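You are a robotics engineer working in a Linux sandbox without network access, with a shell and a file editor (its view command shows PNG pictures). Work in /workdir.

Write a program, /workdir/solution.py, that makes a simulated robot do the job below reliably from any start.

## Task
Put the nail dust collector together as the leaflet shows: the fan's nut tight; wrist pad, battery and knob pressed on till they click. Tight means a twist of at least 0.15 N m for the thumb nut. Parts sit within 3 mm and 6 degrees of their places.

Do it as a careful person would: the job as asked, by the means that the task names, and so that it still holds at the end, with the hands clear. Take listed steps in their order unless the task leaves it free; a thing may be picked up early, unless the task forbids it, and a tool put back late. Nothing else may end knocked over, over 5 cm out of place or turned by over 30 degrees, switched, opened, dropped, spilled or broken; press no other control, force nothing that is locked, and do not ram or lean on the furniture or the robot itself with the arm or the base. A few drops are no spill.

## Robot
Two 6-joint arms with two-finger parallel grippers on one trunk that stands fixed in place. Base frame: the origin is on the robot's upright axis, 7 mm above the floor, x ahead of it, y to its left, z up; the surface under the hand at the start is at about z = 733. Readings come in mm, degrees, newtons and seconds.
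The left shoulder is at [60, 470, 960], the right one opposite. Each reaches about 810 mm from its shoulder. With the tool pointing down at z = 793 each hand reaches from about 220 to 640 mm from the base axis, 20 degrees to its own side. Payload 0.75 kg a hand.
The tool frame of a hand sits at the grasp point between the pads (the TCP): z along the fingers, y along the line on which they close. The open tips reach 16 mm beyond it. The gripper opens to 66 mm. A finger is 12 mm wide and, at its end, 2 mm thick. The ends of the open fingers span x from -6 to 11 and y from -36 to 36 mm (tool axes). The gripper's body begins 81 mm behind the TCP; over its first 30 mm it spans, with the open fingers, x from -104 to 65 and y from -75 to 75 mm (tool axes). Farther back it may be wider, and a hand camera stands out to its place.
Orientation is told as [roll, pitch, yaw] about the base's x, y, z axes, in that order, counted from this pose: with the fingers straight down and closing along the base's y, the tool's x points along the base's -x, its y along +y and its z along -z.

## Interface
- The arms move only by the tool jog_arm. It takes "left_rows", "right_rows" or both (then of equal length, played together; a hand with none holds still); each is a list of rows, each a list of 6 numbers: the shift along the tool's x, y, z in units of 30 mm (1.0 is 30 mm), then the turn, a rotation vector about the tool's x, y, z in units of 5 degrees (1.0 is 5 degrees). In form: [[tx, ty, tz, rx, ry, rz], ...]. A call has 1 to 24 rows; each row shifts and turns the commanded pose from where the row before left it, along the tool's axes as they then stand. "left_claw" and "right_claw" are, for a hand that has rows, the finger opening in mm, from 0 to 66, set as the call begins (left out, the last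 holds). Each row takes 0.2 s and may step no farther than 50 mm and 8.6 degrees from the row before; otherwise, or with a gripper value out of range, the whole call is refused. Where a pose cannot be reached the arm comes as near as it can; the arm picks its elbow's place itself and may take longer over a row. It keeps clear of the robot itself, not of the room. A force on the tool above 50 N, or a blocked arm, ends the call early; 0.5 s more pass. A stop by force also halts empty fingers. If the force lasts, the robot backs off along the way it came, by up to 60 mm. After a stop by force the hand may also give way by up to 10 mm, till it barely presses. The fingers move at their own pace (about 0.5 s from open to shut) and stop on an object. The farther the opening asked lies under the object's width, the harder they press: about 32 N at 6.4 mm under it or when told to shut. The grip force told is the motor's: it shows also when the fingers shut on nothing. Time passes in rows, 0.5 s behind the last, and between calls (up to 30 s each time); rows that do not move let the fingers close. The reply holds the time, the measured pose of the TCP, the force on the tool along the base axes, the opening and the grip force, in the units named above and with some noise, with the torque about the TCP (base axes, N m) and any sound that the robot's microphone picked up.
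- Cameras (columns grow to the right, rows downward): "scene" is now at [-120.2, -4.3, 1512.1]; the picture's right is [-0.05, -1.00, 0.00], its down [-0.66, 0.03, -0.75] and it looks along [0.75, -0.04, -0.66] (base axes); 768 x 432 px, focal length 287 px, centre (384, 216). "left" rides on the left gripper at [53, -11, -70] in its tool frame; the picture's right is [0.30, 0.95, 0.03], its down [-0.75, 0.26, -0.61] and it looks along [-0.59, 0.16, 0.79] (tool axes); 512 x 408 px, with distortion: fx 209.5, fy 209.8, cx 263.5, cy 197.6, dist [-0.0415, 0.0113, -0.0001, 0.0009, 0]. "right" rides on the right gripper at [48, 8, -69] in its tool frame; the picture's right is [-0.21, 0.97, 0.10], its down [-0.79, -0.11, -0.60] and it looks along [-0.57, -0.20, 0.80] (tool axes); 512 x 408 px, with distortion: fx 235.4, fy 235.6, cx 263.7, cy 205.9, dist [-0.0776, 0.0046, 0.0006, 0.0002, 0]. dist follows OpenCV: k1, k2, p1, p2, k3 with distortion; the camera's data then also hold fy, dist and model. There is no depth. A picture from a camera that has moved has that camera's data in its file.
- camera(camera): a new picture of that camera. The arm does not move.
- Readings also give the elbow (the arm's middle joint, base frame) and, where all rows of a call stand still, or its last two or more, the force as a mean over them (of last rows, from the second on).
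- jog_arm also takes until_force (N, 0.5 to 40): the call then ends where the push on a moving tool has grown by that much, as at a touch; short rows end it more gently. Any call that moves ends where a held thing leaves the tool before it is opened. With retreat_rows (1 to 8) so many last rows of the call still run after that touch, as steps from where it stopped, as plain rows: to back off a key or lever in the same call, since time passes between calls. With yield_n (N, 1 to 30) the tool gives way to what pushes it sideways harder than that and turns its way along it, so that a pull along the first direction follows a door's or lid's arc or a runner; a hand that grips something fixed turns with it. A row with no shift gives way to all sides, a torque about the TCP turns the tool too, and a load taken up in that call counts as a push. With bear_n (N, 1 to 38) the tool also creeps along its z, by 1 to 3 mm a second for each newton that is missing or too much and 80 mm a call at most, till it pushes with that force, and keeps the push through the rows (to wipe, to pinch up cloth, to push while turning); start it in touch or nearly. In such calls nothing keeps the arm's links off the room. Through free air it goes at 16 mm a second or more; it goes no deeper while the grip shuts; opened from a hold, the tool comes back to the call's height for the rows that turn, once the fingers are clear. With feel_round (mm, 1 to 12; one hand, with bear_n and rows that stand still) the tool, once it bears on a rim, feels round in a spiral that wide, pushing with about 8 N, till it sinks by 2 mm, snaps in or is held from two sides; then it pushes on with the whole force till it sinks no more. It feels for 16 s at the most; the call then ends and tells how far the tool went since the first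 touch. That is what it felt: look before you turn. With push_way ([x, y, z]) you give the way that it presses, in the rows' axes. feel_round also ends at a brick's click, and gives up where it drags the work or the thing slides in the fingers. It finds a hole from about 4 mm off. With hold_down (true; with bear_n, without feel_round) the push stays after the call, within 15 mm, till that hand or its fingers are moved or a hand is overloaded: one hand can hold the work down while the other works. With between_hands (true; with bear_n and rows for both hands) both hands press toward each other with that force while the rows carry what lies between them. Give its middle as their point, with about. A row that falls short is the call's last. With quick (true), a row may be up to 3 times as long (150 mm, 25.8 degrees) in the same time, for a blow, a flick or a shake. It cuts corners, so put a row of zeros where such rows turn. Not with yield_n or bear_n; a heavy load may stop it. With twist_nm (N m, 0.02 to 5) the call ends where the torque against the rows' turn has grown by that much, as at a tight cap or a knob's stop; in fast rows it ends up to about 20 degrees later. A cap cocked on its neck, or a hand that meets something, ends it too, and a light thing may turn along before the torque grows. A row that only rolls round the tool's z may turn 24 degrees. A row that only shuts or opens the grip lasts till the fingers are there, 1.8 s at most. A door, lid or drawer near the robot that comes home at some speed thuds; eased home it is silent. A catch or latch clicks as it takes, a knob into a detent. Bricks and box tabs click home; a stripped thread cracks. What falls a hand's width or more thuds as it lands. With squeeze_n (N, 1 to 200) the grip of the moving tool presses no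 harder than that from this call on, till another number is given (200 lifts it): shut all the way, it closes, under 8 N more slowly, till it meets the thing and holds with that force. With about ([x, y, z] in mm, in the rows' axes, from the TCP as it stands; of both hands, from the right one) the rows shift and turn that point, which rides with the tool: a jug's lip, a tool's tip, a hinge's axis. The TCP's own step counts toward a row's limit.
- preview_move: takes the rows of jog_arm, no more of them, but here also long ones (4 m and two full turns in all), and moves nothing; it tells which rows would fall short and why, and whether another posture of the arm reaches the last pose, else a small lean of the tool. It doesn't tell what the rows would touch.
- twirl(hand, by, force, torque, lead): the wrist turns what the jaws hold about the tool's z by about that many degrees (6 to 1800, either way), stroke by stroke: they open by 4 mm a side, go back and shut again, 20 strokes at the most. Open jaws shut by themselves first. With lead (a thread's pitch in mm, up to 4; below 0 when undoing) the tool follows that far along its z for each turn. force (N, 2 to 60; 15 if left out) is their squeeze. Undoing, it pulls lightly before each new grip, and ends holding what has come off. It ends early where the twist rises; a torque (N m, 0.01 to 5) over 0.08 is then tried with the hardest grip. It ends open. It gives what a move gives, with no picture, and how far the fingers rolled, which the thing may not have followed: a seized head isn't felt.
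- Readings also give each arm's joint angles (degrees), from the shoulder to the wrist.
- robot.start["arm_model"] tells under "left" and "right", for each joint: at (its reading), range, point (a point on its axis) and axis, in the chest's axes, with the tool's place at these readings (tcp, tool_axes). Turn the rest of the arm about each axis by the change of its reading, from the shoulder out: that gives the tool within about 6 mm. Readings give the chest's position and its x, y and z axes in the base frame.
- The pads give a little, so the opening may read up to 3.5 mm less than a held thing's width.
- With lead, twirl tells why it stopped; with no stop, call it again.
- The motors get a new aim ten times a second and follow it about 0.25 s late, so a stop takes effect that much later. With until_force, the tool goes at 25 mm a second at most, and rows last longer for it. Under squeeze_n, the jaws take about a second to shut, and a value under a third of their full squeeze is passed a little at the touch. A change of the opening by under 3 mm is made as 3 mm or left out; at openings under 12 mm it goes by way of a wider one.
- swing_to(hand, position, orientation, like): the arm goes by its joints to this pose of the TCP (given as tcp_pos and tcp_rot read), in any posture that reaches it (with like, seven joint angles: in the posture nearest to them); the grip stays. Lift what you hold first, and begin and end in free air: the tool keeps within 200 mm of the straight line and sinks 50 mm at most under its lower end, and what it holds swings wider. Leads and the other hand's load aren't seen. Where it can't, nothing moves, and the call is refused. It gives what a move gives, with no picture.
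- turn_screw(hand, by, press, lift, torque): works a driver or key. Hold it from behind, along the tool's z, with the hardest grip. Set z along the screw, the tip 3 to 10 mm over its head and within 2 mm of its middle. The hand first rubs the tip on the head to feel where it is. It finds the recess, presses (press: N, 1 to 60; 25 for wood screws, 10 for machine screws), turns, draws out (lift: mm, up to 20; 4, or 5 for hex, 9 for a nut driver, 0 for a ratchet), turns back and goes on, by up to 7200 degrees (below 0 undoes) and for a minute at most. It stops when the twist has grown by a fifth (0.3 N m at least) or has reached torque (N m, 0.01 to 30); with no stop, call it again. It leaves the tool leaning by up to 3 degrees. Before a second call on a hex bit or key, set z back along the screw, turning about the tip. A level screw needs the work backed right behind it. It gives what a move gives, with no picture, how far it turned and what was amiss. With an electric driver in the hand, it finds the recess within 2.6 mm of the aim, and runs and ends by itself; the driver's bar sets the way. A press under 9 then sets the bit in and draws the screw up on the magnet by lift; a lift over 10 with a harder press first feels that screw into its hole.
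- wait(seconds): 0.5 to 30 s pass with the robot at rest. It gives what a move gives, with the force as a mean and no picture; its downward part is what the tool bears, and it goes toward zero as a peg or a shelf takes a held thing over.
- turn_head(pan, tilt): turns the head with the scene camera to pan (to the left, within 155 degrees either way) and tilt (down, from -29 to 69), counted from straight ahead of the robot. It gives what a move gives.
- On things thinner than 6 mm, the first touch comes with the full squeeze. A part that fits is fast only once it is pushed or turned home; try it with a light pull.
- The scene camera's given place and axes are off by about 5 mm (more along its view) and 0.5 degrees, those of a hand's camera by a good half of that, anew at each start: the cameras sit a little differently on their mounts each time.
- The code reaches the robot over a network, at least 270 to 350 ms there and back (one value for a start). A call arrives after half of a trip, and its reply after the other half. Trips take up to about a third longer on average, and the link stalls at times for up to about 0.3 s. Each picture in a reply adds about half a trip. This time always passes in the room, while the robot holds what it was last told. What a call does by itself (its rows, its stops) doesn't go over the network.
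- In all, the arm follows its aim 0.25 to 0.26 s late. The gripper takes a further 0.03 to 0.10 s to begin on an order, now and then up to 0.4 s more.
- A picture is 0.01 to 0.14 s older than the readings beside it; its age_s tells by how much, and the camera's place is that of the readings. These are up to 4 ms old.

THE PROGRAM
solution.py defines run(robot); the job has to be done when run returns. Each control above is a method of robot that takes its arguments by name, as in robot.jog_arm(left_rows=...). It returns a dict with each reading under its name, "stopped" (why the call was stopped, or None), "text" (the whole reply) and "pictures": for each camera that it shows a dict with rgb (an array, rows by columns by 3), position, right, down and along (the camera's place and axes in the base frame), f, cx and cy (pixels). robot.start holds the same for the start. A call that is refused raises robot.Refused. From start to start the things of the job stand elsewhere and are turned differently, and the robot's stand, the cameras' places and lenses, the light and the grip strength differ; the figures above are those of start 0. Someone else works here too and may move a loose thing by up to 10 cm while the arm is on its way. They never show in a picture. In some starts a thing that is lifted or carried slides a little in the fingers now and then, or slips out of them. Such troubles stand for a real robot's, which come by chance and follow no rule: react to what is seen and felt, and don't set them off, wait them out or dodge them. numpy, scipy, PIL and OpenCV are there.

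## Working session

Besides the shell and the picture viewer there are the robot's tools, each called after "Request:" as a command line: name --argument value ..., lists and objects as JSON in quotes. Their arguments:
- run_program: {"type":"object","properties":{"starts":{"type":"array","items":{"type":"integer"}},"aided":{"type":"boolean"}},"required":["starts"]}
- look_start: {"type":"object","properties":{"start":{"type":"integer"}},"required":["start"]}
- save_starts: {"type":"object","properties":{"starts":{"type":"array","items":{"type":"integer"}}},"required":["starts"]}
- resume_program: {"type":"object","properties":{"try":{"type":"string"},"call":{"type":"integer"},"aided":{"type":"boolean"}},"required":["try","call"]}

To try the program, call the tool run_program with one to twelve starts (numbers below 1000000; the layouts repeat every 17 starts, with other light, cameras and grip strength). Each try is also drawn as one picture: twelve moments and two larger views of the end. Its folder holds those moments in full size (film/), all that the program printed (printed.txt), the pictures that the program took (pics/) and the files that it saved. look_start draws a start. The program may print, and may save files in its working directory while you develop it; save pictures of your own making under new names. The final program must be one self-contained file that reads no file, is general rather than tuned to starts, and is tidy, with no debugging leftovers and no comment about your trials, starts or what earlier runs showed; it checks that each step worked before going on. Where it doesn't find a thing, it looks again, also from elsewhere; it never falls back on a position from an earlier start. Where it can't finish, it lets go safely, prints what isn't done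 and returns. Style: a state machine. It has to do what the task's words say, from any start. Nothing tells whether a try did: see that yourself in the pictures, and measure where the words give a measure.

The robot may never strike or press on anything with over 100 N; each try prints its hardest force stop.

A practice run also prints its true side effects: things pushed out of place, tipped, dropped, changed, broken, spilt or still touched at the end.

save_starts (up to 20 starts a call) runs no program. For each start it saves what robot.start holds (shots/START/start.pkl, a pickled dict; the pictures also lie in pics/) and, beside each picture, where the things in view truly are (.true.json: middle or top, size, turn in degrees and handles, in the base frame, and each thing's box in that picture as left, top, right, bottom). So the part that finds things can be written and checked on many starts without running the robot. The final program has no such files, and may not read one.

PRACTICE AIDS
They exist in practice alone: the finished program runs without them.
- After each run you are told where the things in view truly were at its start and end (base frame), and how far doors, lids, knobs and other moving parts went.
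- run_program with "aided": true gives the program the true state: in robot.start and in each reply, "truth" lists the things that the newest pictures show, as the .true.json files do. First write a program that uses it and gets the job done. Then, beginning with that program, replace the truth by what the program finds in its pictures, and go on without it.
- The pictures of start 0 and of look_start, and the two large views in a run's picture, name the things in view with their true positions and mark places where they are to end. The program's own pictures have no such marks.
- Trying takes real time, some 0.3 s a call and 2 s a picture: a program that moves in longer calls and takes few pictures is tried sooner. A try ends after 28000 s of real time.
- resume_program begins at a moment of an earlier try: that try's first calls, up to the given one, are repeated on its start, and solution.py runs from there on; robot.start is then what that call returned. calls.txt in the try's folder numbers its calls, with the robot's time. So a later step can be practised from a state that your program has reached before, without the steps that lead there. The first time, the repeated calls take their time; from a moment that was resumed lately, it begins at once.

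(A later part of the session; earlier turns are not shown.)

```bash
cd /workdir && ls -la src dev | head -100 && wc -l src/*.py && cat src/a_*.py
```

```text
dev:
total 652796
drwxr-xr-x 3 agent agent      4096 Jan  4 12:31 .
drwxr-xr-x 8 agent agent      4096 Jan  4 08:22 ..
-rw-r--r-- 1 agent agent      1217 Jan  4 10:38 aims.py
-rw-r--r-- 1 agent agent       128 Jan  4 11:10 all.sh
-rw-r--r-- 1 agent agent       716 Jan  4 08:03 an4.py
-rw-r--r-- 1 agent agent      1062 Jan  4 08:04 an5.py
-rw-r--r-- 1 agent agent       921 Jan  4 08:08 an6.py
-rw-r--r-- 1 agent agent      1305 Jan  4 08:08 an7.py
-rw-r--r-- 1 agent agent       288 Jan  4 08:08 an8.py
-rw-r--r-- 1 agent agent       920 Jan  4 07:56 ba1.py
-rw-r--r-- 1 agent agent      6132 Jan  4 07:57 ba2.py
-rw-r--r-- 1 agent agent     35836 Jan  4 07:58 ba3.pkl
-rw-r--r-- 1 agent agent      2158 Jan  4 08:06 ba3.py
-rw-r--r-- 1 agent agent 664467364 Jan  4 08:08 ba4.pkl
-rw-r--r-- 1 agent agent       413 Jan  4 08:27 build.py
-rw-r--r-- 1 agent agent      1325 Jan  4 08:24 cal1.py
-rw-r--r-- 1 agent agent     14976 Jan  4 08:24 cal3.pkl
-rw-r--r-- 1 agent agent     31729 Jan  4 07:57 cams3.pkl
-rw-r--r-- 1 agent agent      2102 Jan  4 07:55 click1.py
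-rw-r--r-- 1 agent agent       789 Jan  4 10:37 dips.py
-rw-r--r-- 1 agent agent      3635 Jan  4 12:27 dv.py
-rw-r--r-- 1 agent agent      6090 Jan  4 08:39 e1.py
-rw-r--r-- 1 agent agent      4267 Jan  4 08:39 e2.py
-rw-r--r-- 1 agent agent       433 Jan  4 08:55 e3.py
-rw-r--r-- 1 agent agent      9098 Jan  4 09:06 e4.py
-rw-r--r-- 1 agent agent      9468 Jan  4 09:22 e5.py
-rw-r--r-- 1 agent agent      3495 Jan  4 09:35 e6.py
-rw-r--r-- 1 agent agent      1298 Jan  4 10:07 ed.py
-rw-r--r-- 1 agent agent       868 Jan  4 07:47 ex1.py
-rw-r--r-- 1 agent agent       681 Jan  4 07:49 ex2.py
-rw-r--r-- 1 agent agent      1070 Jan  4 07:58 ex3.py
-rw-r--r-- 1 agent agent      1780 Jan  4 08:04 ex4.py
-rw-r--r-- 1 agent agent      2304 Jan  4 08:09 ex5.py
-rw-r--r-- 1 agent agent       784 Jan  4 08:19 ex6.py
-rw-r--r-- 1 agent agent      5020 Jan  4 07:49 ex_lib.py
-rw-r--r-- 1 agent agent      3336 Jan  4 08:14 fing.py
-rw-r--r-- 1 agent agent      1580 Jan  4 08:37 fr1.py
-rw-r--r-- 1 agent agent      2680 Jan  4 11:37 hook.py
-rw-r--r-- 1 agent agent    196298 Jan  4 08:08 kin.pkl
-rw-r--r-- 1 agent agent      2020 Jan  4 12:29 lagst.py
-rw-r--r-- 1 agent agent      1388 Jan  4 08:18 lay.py
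-rw-r--r-- 1 agent agent   3252369 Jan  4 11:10 lay0.pkl
-rw-r--r-- 1 agent agent       855 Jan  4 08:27 lf1.py
-rw-r--r-- 1 agent agent       588 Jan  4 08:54 mk.py
-rw-r--r-- 1 agent agent       349 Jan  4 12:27 mm.py
-rw-r--r-- 1 agent agent      1170 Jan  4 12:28 mv.py
-rw-r--r-- 1 agent agent       632 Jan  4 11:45 mz.py
-rwxr-xr-x 1 agent agent       340 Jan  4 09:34 n.sh
-rw-r--r-- 1 agent agent       814 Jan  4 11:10 o1
-rw-r--r-- 1 agent agent       660 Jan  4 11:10 o2
-rw-r--r-- 1 agent agent       992 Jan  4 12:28 ov.py
-rw-r--r-- 1 agent agent     15510 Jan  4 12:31 p.py
-rw-r--r-- 1 agent agent       315 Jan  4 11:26 q1.py
-rw-r--r-- 1 agent agent       844 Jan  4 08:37 q2.py
-rw-r--r-- 1 agent agent       348 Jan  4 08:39 q3.py
-rw-r--r-- 1 agent agent      1363 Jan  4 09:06 q4.py
-rw-r--r-- 1 agent agent       246 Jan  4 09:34 q5.py
-rw-r--r-- 1 agent agent       211 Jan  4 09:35 q6.py
-rw-r--r-- 1 agent agent       866 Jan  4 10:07 r1.py
-rw-r--r-- 1 agent agent      3030 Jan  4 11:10 reach.py
-rwxr-xr-x 1 agent agent       201 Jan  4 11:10 res.sh
-rw-r--r-- 1 agent agent       937 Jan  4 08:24 rot1.py
-rw-r--r-- 1 agent agent      1939 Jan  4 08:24 rot2.py
-rw-r--r-- 1 agent agent       278 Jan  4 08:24 rotT.pkl
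-rwxr-xr-x 1 agent agent       135 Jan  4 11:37 s.sh
-rw-r--r-- 1 agent agent      1628 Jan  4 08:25 sc1.py
-rw-r--r-- 1 agent agent    101906 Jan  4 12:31 sol.py
drwxr-xr-x 2 agent agent      4096 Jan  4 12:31 src_032
-rw-r--r-- 1 agent agent       760 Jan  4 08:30 sv1.py
-rw-r--r-- 1 agent agent      1248 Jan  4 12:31 t1.py
-rw-r--r-- 1 agent agent       552 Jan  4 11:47 t2.py
-rw-r--r-- 1 agent agent      1108 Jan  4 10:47 t_ins.py
-rw-r--r-- 1 agent agent      1256 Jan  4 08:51 t_rep.py
-rw-r--r-- 1 agent agent        81 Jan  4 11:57 t_res.py
-rw-r--r-- 1 agent agent        79 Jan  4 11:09 t_survey.py
-rw-r--r-- 1 agent agent       857 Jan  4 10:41 t_wait.py
-rw-r--r-- 1 agent agent       740 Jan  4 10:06 tint.py
-rw-r--r-- 1 agent agent      2550 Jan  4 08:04 tl.py
-rw-r--r-- 1 agent agent     10660 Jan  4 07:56 vis0.py

src:
total 128
drwxr-xr-x 2 agent agent  4096 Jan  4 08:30 .
drwxr-xr-x 8 agent agent  4096 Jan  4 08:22 ..
-rw-r--r-- 1 agent agent  4207 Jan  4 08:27 a_geometry.py
-rw-r--r-- 1 agent agent  4856 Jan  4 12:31 b_outline.py
-rw-r--r-- 1 agent agent 11439 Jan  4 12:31 c_parts.py
-rw-r--r-- 1 agent agent 10705 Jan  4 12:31 d_vision.py
-rw-r--r-- 1 agent agent  8454 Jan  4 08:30 e_calibration.py
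-rw-r--r-- 1 agent agent 10475 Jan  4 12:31 f_arm.py
-rw-r--r-- 1 agent agent 10425 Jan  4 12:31 g_bench.py
-rw-r--r-- 1 agent agent 12068 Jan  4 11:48 h_planner.py
-rw-r--r-- 1 agent agent 29238 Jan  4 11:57 i_job.py
   130 src/a_geometry.py
    98 src/b_outline.py
   220 src/c_parts.py
   203 src/d_vision.py
   172 src/e_calibration.py
   183 src/f_arm.py
   168 src/g_bench.py
   196 src/h_planner.py
   562 src/i_job.py
  1932 total
"""Puts the nail dust collector together with two arms.

The scene camera finds the parts, the hand cameras measure them by fitting edge
models, and a state machine (class Job) takes them to their seats in the order of
the leaflet. Lengths are in mm, angles in degrees, and poses are 4 x 4 matrices.
"""
import itertools
import math
from collections import Counter, namedtuple

import cv2
import numpy as np


# ---------------------------------------------------------------- geometry

UP = np.array([0.0, 0.0, 1.0])


def shift(x=0.0, y=0.0, z=0.0):
    pose = np.eye(4)
    pose[:3, 3] = x, y, z
    return pose


def turn(x=0.0, y=0.0, z=0.0):
    """The pose that turns by the rotation vector (x, y, z)."""
    pose = np.eye(4)
    pose[:3, :3] = cv2.Rodrigues(np.radians([x, y, z]))[0]
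    return pose


def nudge(step):
    """The pose of a six-vector: a shift and a rotation vector."""
    pose = turn(*step[3:])
    pose[:3, 3] = step[:3]
    return pose


def inverse(pose):
    back = np.zeros(pose.shape)
    back[..., :3, :3] = pose[..., :3, :3].swapaxes(-1, -2)
    back[..., :3, 3:] = -back[..., :3, :3] @ pose[..., :3, 3:]
    back[..., 3, 3] = 1
    return back


def between(first, second):
    """The six-vector that leads from the first pose to the second, in the first one's axes."""
    step = inverse(first) @ second
    return np.r_[step[:3, 3], np.degrees(cv2.Rodrigues(step[:3, :3])[0].ravel())]


def place(pose, points):
    return np.asarray(points, float) @ pose[:3, :3].T + pose[:3, 3]


def scaled(pose, scale):
    pose = pose.copy()
    pose[..., :3, 3] *= scale
    return pose


def length(vectors):
    return np.linalg.norm(vectors, axis=-1)


def unit(vectors):
    return vectors / (length(vectors)[..., None] + 1e-9)


def bearing(vector):
    return np.degrees(np.arctan2(vector[1], vector[0]))


def arccos(value):
    return np.degrees(np.arccos(np.clip(value, -1, 1)))


def ring(count):
    """Unit vectors spread evenly round the z axis."""
    angles = np.arange(count) * 2 * np.pi / count
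    return np.c_[np.cos(angles), np.sin(angles), np.zeros(count)]


def lattice(low, high, pitch):
    """Points that fill a box, its corners included."""
    axes = [np.linspace(a, b, math.ceil((b - a) / pitch) + 1) for a, b in zip(low, high)]
    return np.stack(np.meshgrid(*axes, indexing='ij'), -1).reshape(-1, len(low))


class Box:
    def __init__(self, low, high):
        self.low, self.high = np.array(low, float), np.array(high, float)

    def distance(self, points):
        beyond = np.maximum(self.low - points, points - self.high)
        return length(np.maximum(beyond, 0)) + np.minimum(beyond.max(-1), 0)

    def hides(self, points, eye):
        rays = np.where(np.abs(eye - points) < 1e-6, 1e-6, eye - points)
        a, b = (self.low + 0.4 - points) / rays, (self.high - 0.4 - points) / rays
        return np.maximum(np.minimum(a, b).max(1), 0) < np.minimum(np.maximum(a, b).min(1), 1)

    def cloud(self):
        return lattice(self.low, self.high, 20)


class Drum:
    """An upright cylinder."""

    def __init__(self, radius, bottom, top, x=0.0, y=0.0):
        self.radius, self.bottom, self.top, self.axis = radius, bottom, top, np.array([x, y])

    def distance(self, points):
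        beyond = np.c_[length(points[:, :2] - self.axis) - self.radius,
                       np.maximum(self.bottom - points[:, 2], points[:, 2] - self.top)]
        return length(np.maximum(beyond, 0)) + np.minimum(beyond.max(-1), 0)

    def hides(self, points, eye):
        rays = np.where(np.abs(eye - points) < 1e-6, 1e-6, eye - points)
        a, b = ((z - points[:, 2]) / rays[:, 2] for z in (self.bottom + 0.4, self.top - 0.4))
        enter, leave = np.maximum(np.minimum(a, b), 0), np.minimum(np.maximum(a, b), 1)
        start, along = points[:, :2] - self.axis, rays[:, :2]
        nearest = np.clip(-(start * along).sum(1) / (along ** 2).sum(1), enter, leave)
        return (enter < leave) & (length(start + along * nearest[:, None]) < self.radius - 0.4)

    def cloud(self):
        disc = np.vstack([ring(12) * self.radius, ring(5) * self.radius / 2])
        return np.vstack([disc + [*self.axis, z] for z in (self.bottom, self.top)])
```

```bash
cd /workdir && cat src/b_outline.py src/c_parts.py
```

```text
# ---------------------------------------------------------------- edge models

# How the inner side of an edge differs from the outer one, as weights on log(red, green, blue).
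ANY, DARK, LIGHT, TEAL, YELLOW, PINK, BLUE = range(7)
TINTS = np.array([[0, 0, 0], [-.2, -.2, -.2], [.2, .2, .2], [-1, .9, .1], [.5, .5, -1],
                  [1.1, -1.8, .7], [-.3, -.7, 1]], np.float32)


class Shape:
    """Sampled edges of a thing, and solids that fill it. Edges run anticlockwise round their inner side."""

    def __init__(self, *solids, envelopes=()):
        self.opaque, self.solids = solids, solids + envelopes
        self.samples = np.zeros((0, 15))
        self.fine = False  # edges added while this is set show only from near by

    def add(self, points, tangents, tint=ANY, radius=0.0, quadrant=np.zeros(6)):
        """With a radius, the edge is the contour of a cylinder round the points, within that quadrant."""
        rows = np.full((len(points), 15), float(self.fine))
        rows[:, :3], rows[:, 3:6], rows[:, 6], rows[:, 7], rows[:, 8:14] = points, tangents, tint, radius, quadrant
        self.samples = np.vstack([self.samples, rows])

    def line(self, start, end, count, *look):
        start, end = np.array(start, float), np.array(end, float)
        shares = (np.arange(count) + 0.75) / (count + 0.5)
        self.add(start + shares[:, None] * (end - start), unit(end - start), *look)

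    def rectangle(self, centre, half, counts, tint=ANY):
        corners = np.array([[-1, -1, 0], [1, -1, 0], [1, 1, 0], [-1, 1, 0]]) * [*half, 0] + centre
        for i in range(4):
            self.line(corners[i], corners[(i + 1) % 4], counts[i % 2], tint)

    def circle(self, centre, radius, count, *look):
        self.add(ring(count) * radius + centre, np.cross([0, 0, 1], ring(count)), *look)

    def rod(self, start, end, count, *look):
        self.line(start, end, count, *look)
        self.line(end, start, count, *look)

    def rounded_box(self, low, high, radius, counts, tint=ANY, underside=True):
        ends = {-1: np.array(low, float) + radius, 1: np.array(high, float) - radius}
        for i, side_j, side_k in itertools.product(range(3), (-1, 1), (-1, 1)):
            j, k = (i + 1) % 3, (i + 2) % 3
            quadrant = np.r_[side_j * np.eye(3)[j], side_k * np.eye(3)[k]]
            if underside or min(quadrant[2], quadrant[5]) >= 0:
                start, end = ends[-1].copy(), ends[1].copy()
                start[[j, k]] = end[[j, k]] = ends[side_j][j], ends[side_k][k]
                self.rod(start, end, counts[i], tint, radius, quadrant)

    def hides(self, points, eye):
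        return np.any([solid.hides(points, eye) for solid in self.solids], 0)

    def distance(self, points):
        return np.min([solid.distance(points) for solid in self.solids], 0)

    def cloud(self):
        return np.vstack([solid.cloud() for solid in self.solids])

    def middle(self, pose):
        return place(pose, (self.cloud().min(0) + self.cloud().max(0)) / 2)

    def seen_from(self, pose, eye, screens=()):
        """Points, tangents and tints of the edges that show from the eye when the shape is at the pose.

        screens: pairs of a shape and its pose that may hide them."""
        eye = place(inverse(pose), eye)
        points, tangents, tints, radii, first, second, fine = np.split(self.samples, [3, 6, 7, 8, 11, 14], 1)
        toward = eye - points
        toward -= tangents * (toward * tangents).sum(1, keepdims=True)
        sine = np.minimum(radii / (length(toward)[:, None] + 1e-9), 1)
        outward = unit(toward) * sine + np.cross(tangents, unit(toward)) * np.sqrt(1 - sine ** 2)
        points = points + outward * radii
        shown = ((outward * first).sum(1) >= 0) & ((outward * second).sum(1) >= 0) & (sine[:, 0] < 0.8)
        shown &= (fine[:, 0] == 0) | (length(eye) < 550)
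        for solid in self.opaque:
            shown &= ~solid.hides(points + 0.45 * outward * radii, eye)
        for screen, at in screens:
            onto = inverse(at) @ pose
            shown[shown] = ~screen.hides(place(onto, points[shown]), place(onto, eye))
        return place(pose, points[shown]), tangents[shown] @ pose[:3, :3].T, tints[shown, 0].astype(int)


class Assembly(Shape):
    """The edges of several shapes that hide each other, given as pairs of a shape and its pose."""

    def __init__(self, pieces):
        super().__init__()
        self.pieces = pieces

    def cloud(self):
        return np.vstack([place(at, shape.cloud()) for shape, at in self.pieces])

    def seen_from(self, pose, eye, screens=()):
        placed = [(shape, pose @ at) for shape, at in self.pieces]
        found = [shape.seen_from(at, eye, [*screens, *placed[:i], *placed[i + 1:]]) for i, (shape, at) in enumerate(placed)]
        return [np.concatenate(column) for column in zip(*found)]


# ---------------------------------------------------------------- the parts

# Sections of the finger on the tool's +y side: z, least and most x, least and most y beyond the pad.
FINGER = ((16.2, -1.7, 7.9, 0, 2.9), (-20, -15, 15, 3, 19), (-32, -19.5, 18, 4.5, 25), (-64, -22, 19, 5, 36))
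PAD_MIDDLE, PAD_HALF, TIP = 3.0, 4.8, 16.2
PINCH = shift(PAD_MIDDLE, 0, TIP - 5)

# Places on the base, whose x runs toward the console and whose y toward the battery.
FAN = (-38.5, 11.5)
WELL = (65.5, 34.6)
PIN = (65.5, -34.7)
BOARD = 5.5  # thickness of the two boards on the table
HEIGHT_DOUBT = 2.5  # how deep a thing may seem to lie in the table or a board


def base_shape():
    shape = Shape(Box((-103, -77.5, 0), (103, 77.5, 16.8)), Box((30.2, -71.8, 0), (99.7, 71.8, 39.9)),
                  Drum(3, 17, 53.5, *FAN), Drum(2.5, 40, 49.5, *PIN))
    shape.rounded_box((FAN[0] - 51.8, FAN[1] - 51.8, 17.1), (FAN[0] + 51.8, FAN[1] + 51.8, 22.5), 0.1, (22, 22, 2), DARK)
    shape.rectangle((*WELL, 40.4), (20.5, 12.8), (12, 8), DARK)
    shape.circle((*FAN, 21.8), 19.8, 30, LIGHT)
    shape.circle((*FAN, 53.5), 2.9, 8)
    shape.rod((*FAN, 25), (*FAN, 51), 5, ANY, 3.8)
    shape.circle((*PIN, 49.5), 2.8, 8)
    shape.rod((*PIN, 40.4), (*PIN, 49.5), 3, ANY, 2.8)
    shape.rounded_box((29.7, -72.4, 13.3), (100.2, 72.4, 40.4), 3.8, (14, 28, 3), underside=False)
    shape.rounded_box((-104, -78.2, -2), (104, 78.2, 17.1), 3.6, (30, 24, 2), BLUE, underside=False)
    return shape


def rotor_shape():
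    shape = Shape(Drum(16.3, 0, 19.2), envelopes=(Drum(44.7, 1, 10),))
    shape.circle((0, 0, 19.2), 16.2, 32)
    shape.circle((0, 0, 19.2), 4, 24, DARK)
    blade = ((17, 3, 1.2), (32, 4, 1.2), (44.7, 12.3, 1.2), (44.7, 45.9, 10.2), (32, 43.4, 10.4), (17, 45, 10.8))
    for yaw in np.arange(7) * 360 / 7:
        corners = [place(turn(z=yaw + angle), (radius, 0, z)) for radius, angle, z in blade]
        for start, end, count in zip(corners, corners[1:], (2, 3, 5, 3, 2)):
            shape.line(start, end, count)
    return shape


def duct_shape():
    shape = Shape(Box((-60.6, -72.1, 0), (-53, 72.1, 77.2)), Box((53, -72.1, 0), (60.6, 72.1, 77.2)),
                  Box((-60.6, 64.5, 0), (60.6, 72.1, 77.2)), Box((-60.6, -72.1, 0), (60.6, -41.5, 77.2)),
                  envelopes=(Box((-54, -42, 40), (54, 65, 43.5)),))
    shape.rectangle((0, 0, 77.2), (60.6, 72.1), (26, 30))
    shape.rectangle((0, 0, 0.6), (60.6, 72.1), (14, 16))
    for x, y in itertools.product((-60.6, 60.6), (-72.1, 72.1)):
        shape.line((x, y, 0), (x, y, 77.2), 10)
    shape.rectangle((0, -57.4, 77.2), (30.6, 4.9), (18, 5), DARK)
    shape.rectangle((0, FAN[1], 77.2), (52.5, 52.5), (22, 22), DARK)
    shape.fine = True
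    for bar, gap, side in itertools.product(np.arange(-3, 4) * 14.44, np.array([-1.5, -0.5, 0.5, 1.5]) * 14.44, (-1, 1)):
        shape.add([(bar + 1.3 * side, FAN[1] + gap, 44)], (0, side, 0), LIGHT)
        shape.add([(gap, FAN[1] + bar + 1.3 * side, 44)], (-side, 0, 0), LIGHT)
    return shape


def filter_shape(tint):
    bars = [Box((-52, y - half, 0), (52, y + half, 15.5)) for y, half in ((-50, 2), (0, 3.7), (50, 2))]
    shape = Shape(Box((-52, -52, 0), (52, 52, 5.8)), *bars, *[Box((x - 2, -52, 0), (x + 2, 52, 15.5)) for x in (-50, 50)])
    shape.rounded_box((-52, -52, 0.5), (52, 52, 15.5), 0.1, (22, 22, 2), tint)
    for y in (-25.85, 25.85):
        shape.rectangle((0, y, 5.8), (-48, 22.15), (16, 7), tint)
    shape.fine = True
    for y in (-25.85, 25.85):
        shape.rectangle((0, y, 15.5), (48, 22.15), (20, 9))
    return shape


def grille_shape():
    shape = Shape(Box((-52.2, -52.2, 0), (52.2, 52.2, 4.6)), Box((-17, -2.9, 0), (17, 2.9, 15.4)))
    shape.rectangle((0, 0, 4.6), (52.2, 52.2), (30, 30))
    shape.fine = True
    for x, y in itertools.product((np.arange(12) - 5.5) * 7.7, (-27, 27)):
        shape.rectangle((x, y, 4.6), (1.9, 18.1), (1, 2), DARK)
    shape.rectangle((0, 0, 15.4), (17, 2.9), (8, 2))
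    return shape


def wheel_shape(height, tint):
    """A cylinder with chamfered ends. Its top has a crease where the wall shows, and a contour where it does not."""
    shape = Shape(Drum(13.3, 1, height - 1), Drum(12.3, 0, height))
    shape.circle((0, 0, height), 12.3, 28, ANY, 0, np.tile(-UP - 0.3 * ring(28), 2))
    shape.circle((0, 0, height - 1.5), 11.9, 36, tint, 1.5, np.tile(UP, 2))
    shape.circle((0, 0, 1.5), 11.9, 36, tint, 1.5, np.tile(-UP, 2))
    shape.rod((0, 0, 1), (0, 0, height - 1), 4, tint, 13.4)
    return shape


def pad_shape():
    shape = Shape(Box((-55.6, -11.3, 13.1), (55.6, 11.3, 29.9)), Box((-28.7, -3.7, 0.4), (28.7, 3.7, 14)),
                  envelopes=(Box((-57.7, -13.4, 11), (57.7, 13.4, 32)),))
    shape.rounded_box((-57.7, -13.4, 11), (57.7, 13.4, 32), 7, (22, 7, 4), PINK)
    shape.fine = True
    shape.rounded_box((-28.7, -3.7, 0.4), (28.7, 3.7, 13), 0.1, (12, 2, 3))
    return shape


def board_shape(peg, *blocks):
    """A board with a peg, and blocks for holding parts."""
    shape = Shape(Box((-139, -146, -20), (139, 146, BOARD - HEIGHT_DOUBT)), Drum(2.8, 0, 14.5, *peg), *blocks)
    shape.rectangle((0, 0, BOARD), (137.5, 144.7), (28, 28), BLUE)
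    shape.fine = True
    shape.circle((*peg, 14.5), 2.8, 6)
    for block in blocks:
        shape.rounded_box(block.low, block.high, 0.1, (16, 5, 2))
    return shape


def nut_shape():
    shape = wheel_shape(12.5, YELLOW)
    shape.circle((0, 0, 12.5), 3.9, 16, DARK)
    return shape


def battery_shape():
    shape = Shape(Box((-18.2, -10.6, 0.8), (18.2, 10.6, 67.3)), envelopes=(Box((-19, -11.4, 0), (19, 11.4, 68.1)),))
    shape.rounded_box((-19, -11.4, 0), (19, 11.4, 68.1), 2.8, (7, 4, 11), BLUE)
    shape.fine = True  # seen aslant, its sides mirror the table and lose their colour
    shape.rounded_box((-19, -11.4, 0), (19, 11.4, 68.1), 2.8, (13, 8, 19))
    return shape


def leaflet_point(across, up):
    """The point of the leaflet's face at these shares of its width and height."""
    return np.array([420 * across - 210, 150 * up - 92, 265 * up])


def leaflet_shape():
    shape = Shape(envelopes=tuple(Box(leaflet_point(0, up) - (12, 16, 0), (222, 100, 265 * up + 45)) for up in np.arange(7) / 7))
    corners = [leaflet_point(*corner) for corner in ((0, 0), (1, 0), (1, 1), (0, 1))]
    for i in range(4):
        shape.line(corners[i], corners[(i + 1) % 4], (30, 16)[i % 2], LIGHT)
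    return shape


# A way for a part to lie on a level surface: its pose over the middle of its footprint, and the
# turn about the vertical after which it looks the same again, and the cost of putting it down that way.
Rest = namedtuple('Rest', 'pose period cost', defaults=(0.0,))
# The tool's pose in the part's frame, the part's width there, and the cost of choosing this grasp.
Grasp = namedtuple('Grasp', 'pose width cost')
# seat: the pose in the host's frame; turns: the yaws that it may have there; entry: how far above the
# seat it meets its guide; hold: how it is fastened; foot: the half sides of the rectangle that goes into a close
# guide, below zero for one that goes over it.
Part = namedtuple('Part', 'shape rests grasps host seat turns entry hold foot', defaults=(None, None))


def grasps(point, bite, width, yaws, tilts=range(-50, 51, 10), cost=0.0, tilt_cost=1.0):
    """Grasps from above with the fingertips `bite` beyond the point, tilted about the closing line."""
    found = []
    for yaw, tilt in itertools.product(yaws, tilts):
        sag = PAD_HALF * abs(math.sin(math.radians(tilt))) - bite * (1 - math.cos(math.radians(tilt)))
        pose = shift(*point) @ shift(z=max(sag, 0)) @ turn(z=yaw) @ turn(y=180 + tilt) @ shift(-PAD_MIDDLE, 0, bite - TIP)
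        found.append(Grasp(pose, width, cost + tilt_cost * (tilt / 30) ** 2))
    return found


def regrasps(frame, found):
    """Grasps of a part that lies another way up, as the frame tells."""
    return [grasp._replace(pose=inverse(frame) @ grasp.pose) for grasp in found]


def upright(period):
    return [Rest(np.eye(4), period)]


def filter_part(tint, height):
    by_frame = [grasp for x, y in itertools.product((-50, 50), (-22, 22)) for grasp in grasps((x, y, 11.8), 3.7, 4, CROSSWISE, cost=2)]
    return Part(filter_shape(tint), upright(180), grasps((0, 0, 11.8), 3.7, 7.4, HALVES) + by_frame, 'duct', shift(0, FAN[1], height),
                HALVES, 77.2 - height, foot=(52, 52))


def pad_part():
    side, other_side = shift(0, 16, 13.4) @ turn(x=90), shift(0, -16, 13.4) @ turn(x=-90)
    back, tilts = shift(z=32) @ turn(x=180), range(-40, 41, 20)
    choices = grasps((0, 0, 22), 6, 26.6, HALVES)
    for x in (-43, 43):
        choices += grasps((x, 0, 22), 6, 26.6, HALVES, tilts, 2) + regrasps(back, grasps((x, 0, 10.5), 6, 26.6, HALVES, tilts))
        choices += regrasps(side, grasps((x, -5.5, 13.4), 6, 21, HALVES, tilts))
        choices += regrasps(other_side, grasps((x, 5.5, 13.4), 6, 21, HALVES, tilts))
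    return Part(pad_shape(), [Rest(np.eye(4), 180, 4), Rest(side, 360), Rest(back, 180)], choices, 'duct', shift(0, -57.4, 66.2),
                HALVES, 11, 'click', (29, 4.3))


def battery_part():
    rests = [Rest(shift(0, -34, 11.4) @ turn(x=-90), 180), Rest(np.eye(4), 180, 1), Rest(shift(-34, 0, 19) @ turn(y=90), 180, 2)]
    choices = (grasps((0, 0, 50), 7, 38.4, CROSSWISE, range(-120, 121, 10), tilt_cost=0.1) + grasps((0, 0, 55), 10, 23.2, HALVES)
               + regrasps(shift(z=68) @ turn(y=180), grasps((0, 0, 50), 7, 38.4, CROSSWISE, (-110, -90, -70, 70, 90, 110), tilt_cost=0))
               + grasps((0, 0, 18), 5, 23.2, HALVES, (-110, -90, -70, 70, 90, 110), tilt_cost=0))
    return Part(battery_shape(), rests, choices, 'base', shift(*WELL, 17.1), HALVES, 23.3, 'click', (19, 11.4))


ROUND, HALVES, CROSSWISE = range(0, 360, 15), (0, 180), (90, 270)
PARTS = {
    'base': Part(base_shape(), upright(360), grasps((*FAN, 36), 8, 7.6, ROUND), None, None, None, 0),
    'rotor': Part(rotor_shape(), upright(360 / 7), grasps((0, 0, 15.7), 3.5, 32.6, ROUND), 'base', shift(*FAN, 21.8),
                  ROUND, 31.7),
    'nut': Part(nut_shape(), upright(0), grasps((0, 0, 7.5), 5, 26.6, ROUND), 'base', shift(*FAN, 41.3), ROUND, 12.2, 'screw'),
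    'duct': Part(duct_shape(), upright(360),
                 [grasp for point, width, yaws in (((56.5, -5, 65), 8, CROSSWISE), ((-56.5, -5, 65), 8, CROSSWISE),
                                                   ((0, 68.1, 65), 8, HALVES), ((0, -56.5, 65), 31, HALVES))
                  for grasp in grasps(point, 12, width, yaws)],
                 'base', shift(FAN[0], 0, 17.1), (0,), 5.4, foot=(-56, -66)),
    'teal filter': filter_part(TEAL, 43.2),
    'yellow filter': filter_part(YELLOW, 58.8),
    'grille': Part(grille_shape(), upright(180), grasps((0, 0, 11), 4.2, 5.8, HALVES) + grasps((0, 0, 11), 4.2, 34, CROSSWISE, cost=2),
                   'duct', shift(0, FAN[1], 74.8), HALVES, 2.4, foot=(52, 52)),
    'pad': pad_part(),
    'battery': battery_part(),
    'knob': Part(wheel_shape(17.4, DARK), upright(0), grasps((0, 0, 11), 6, 26.8, ROUND), 'base', shift(*PIN, 40.4),
                 ROUND, 9.1, 'click'),
}
BOARDS = {'left board': 1, 'right board': -1}
SHAPES = {'trunk': Shape(Box((100, -700, 0), (178, 700, 140))), 'leaflet': leaflet_shape(),
          'left board': board_shape((70, -21)), 'right board': board_shape((79, 38), Box((20, 93, BOARD), (106, 116, 18.5))),
          **{name: part.shape for name, part in PARTS.items()}}
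```

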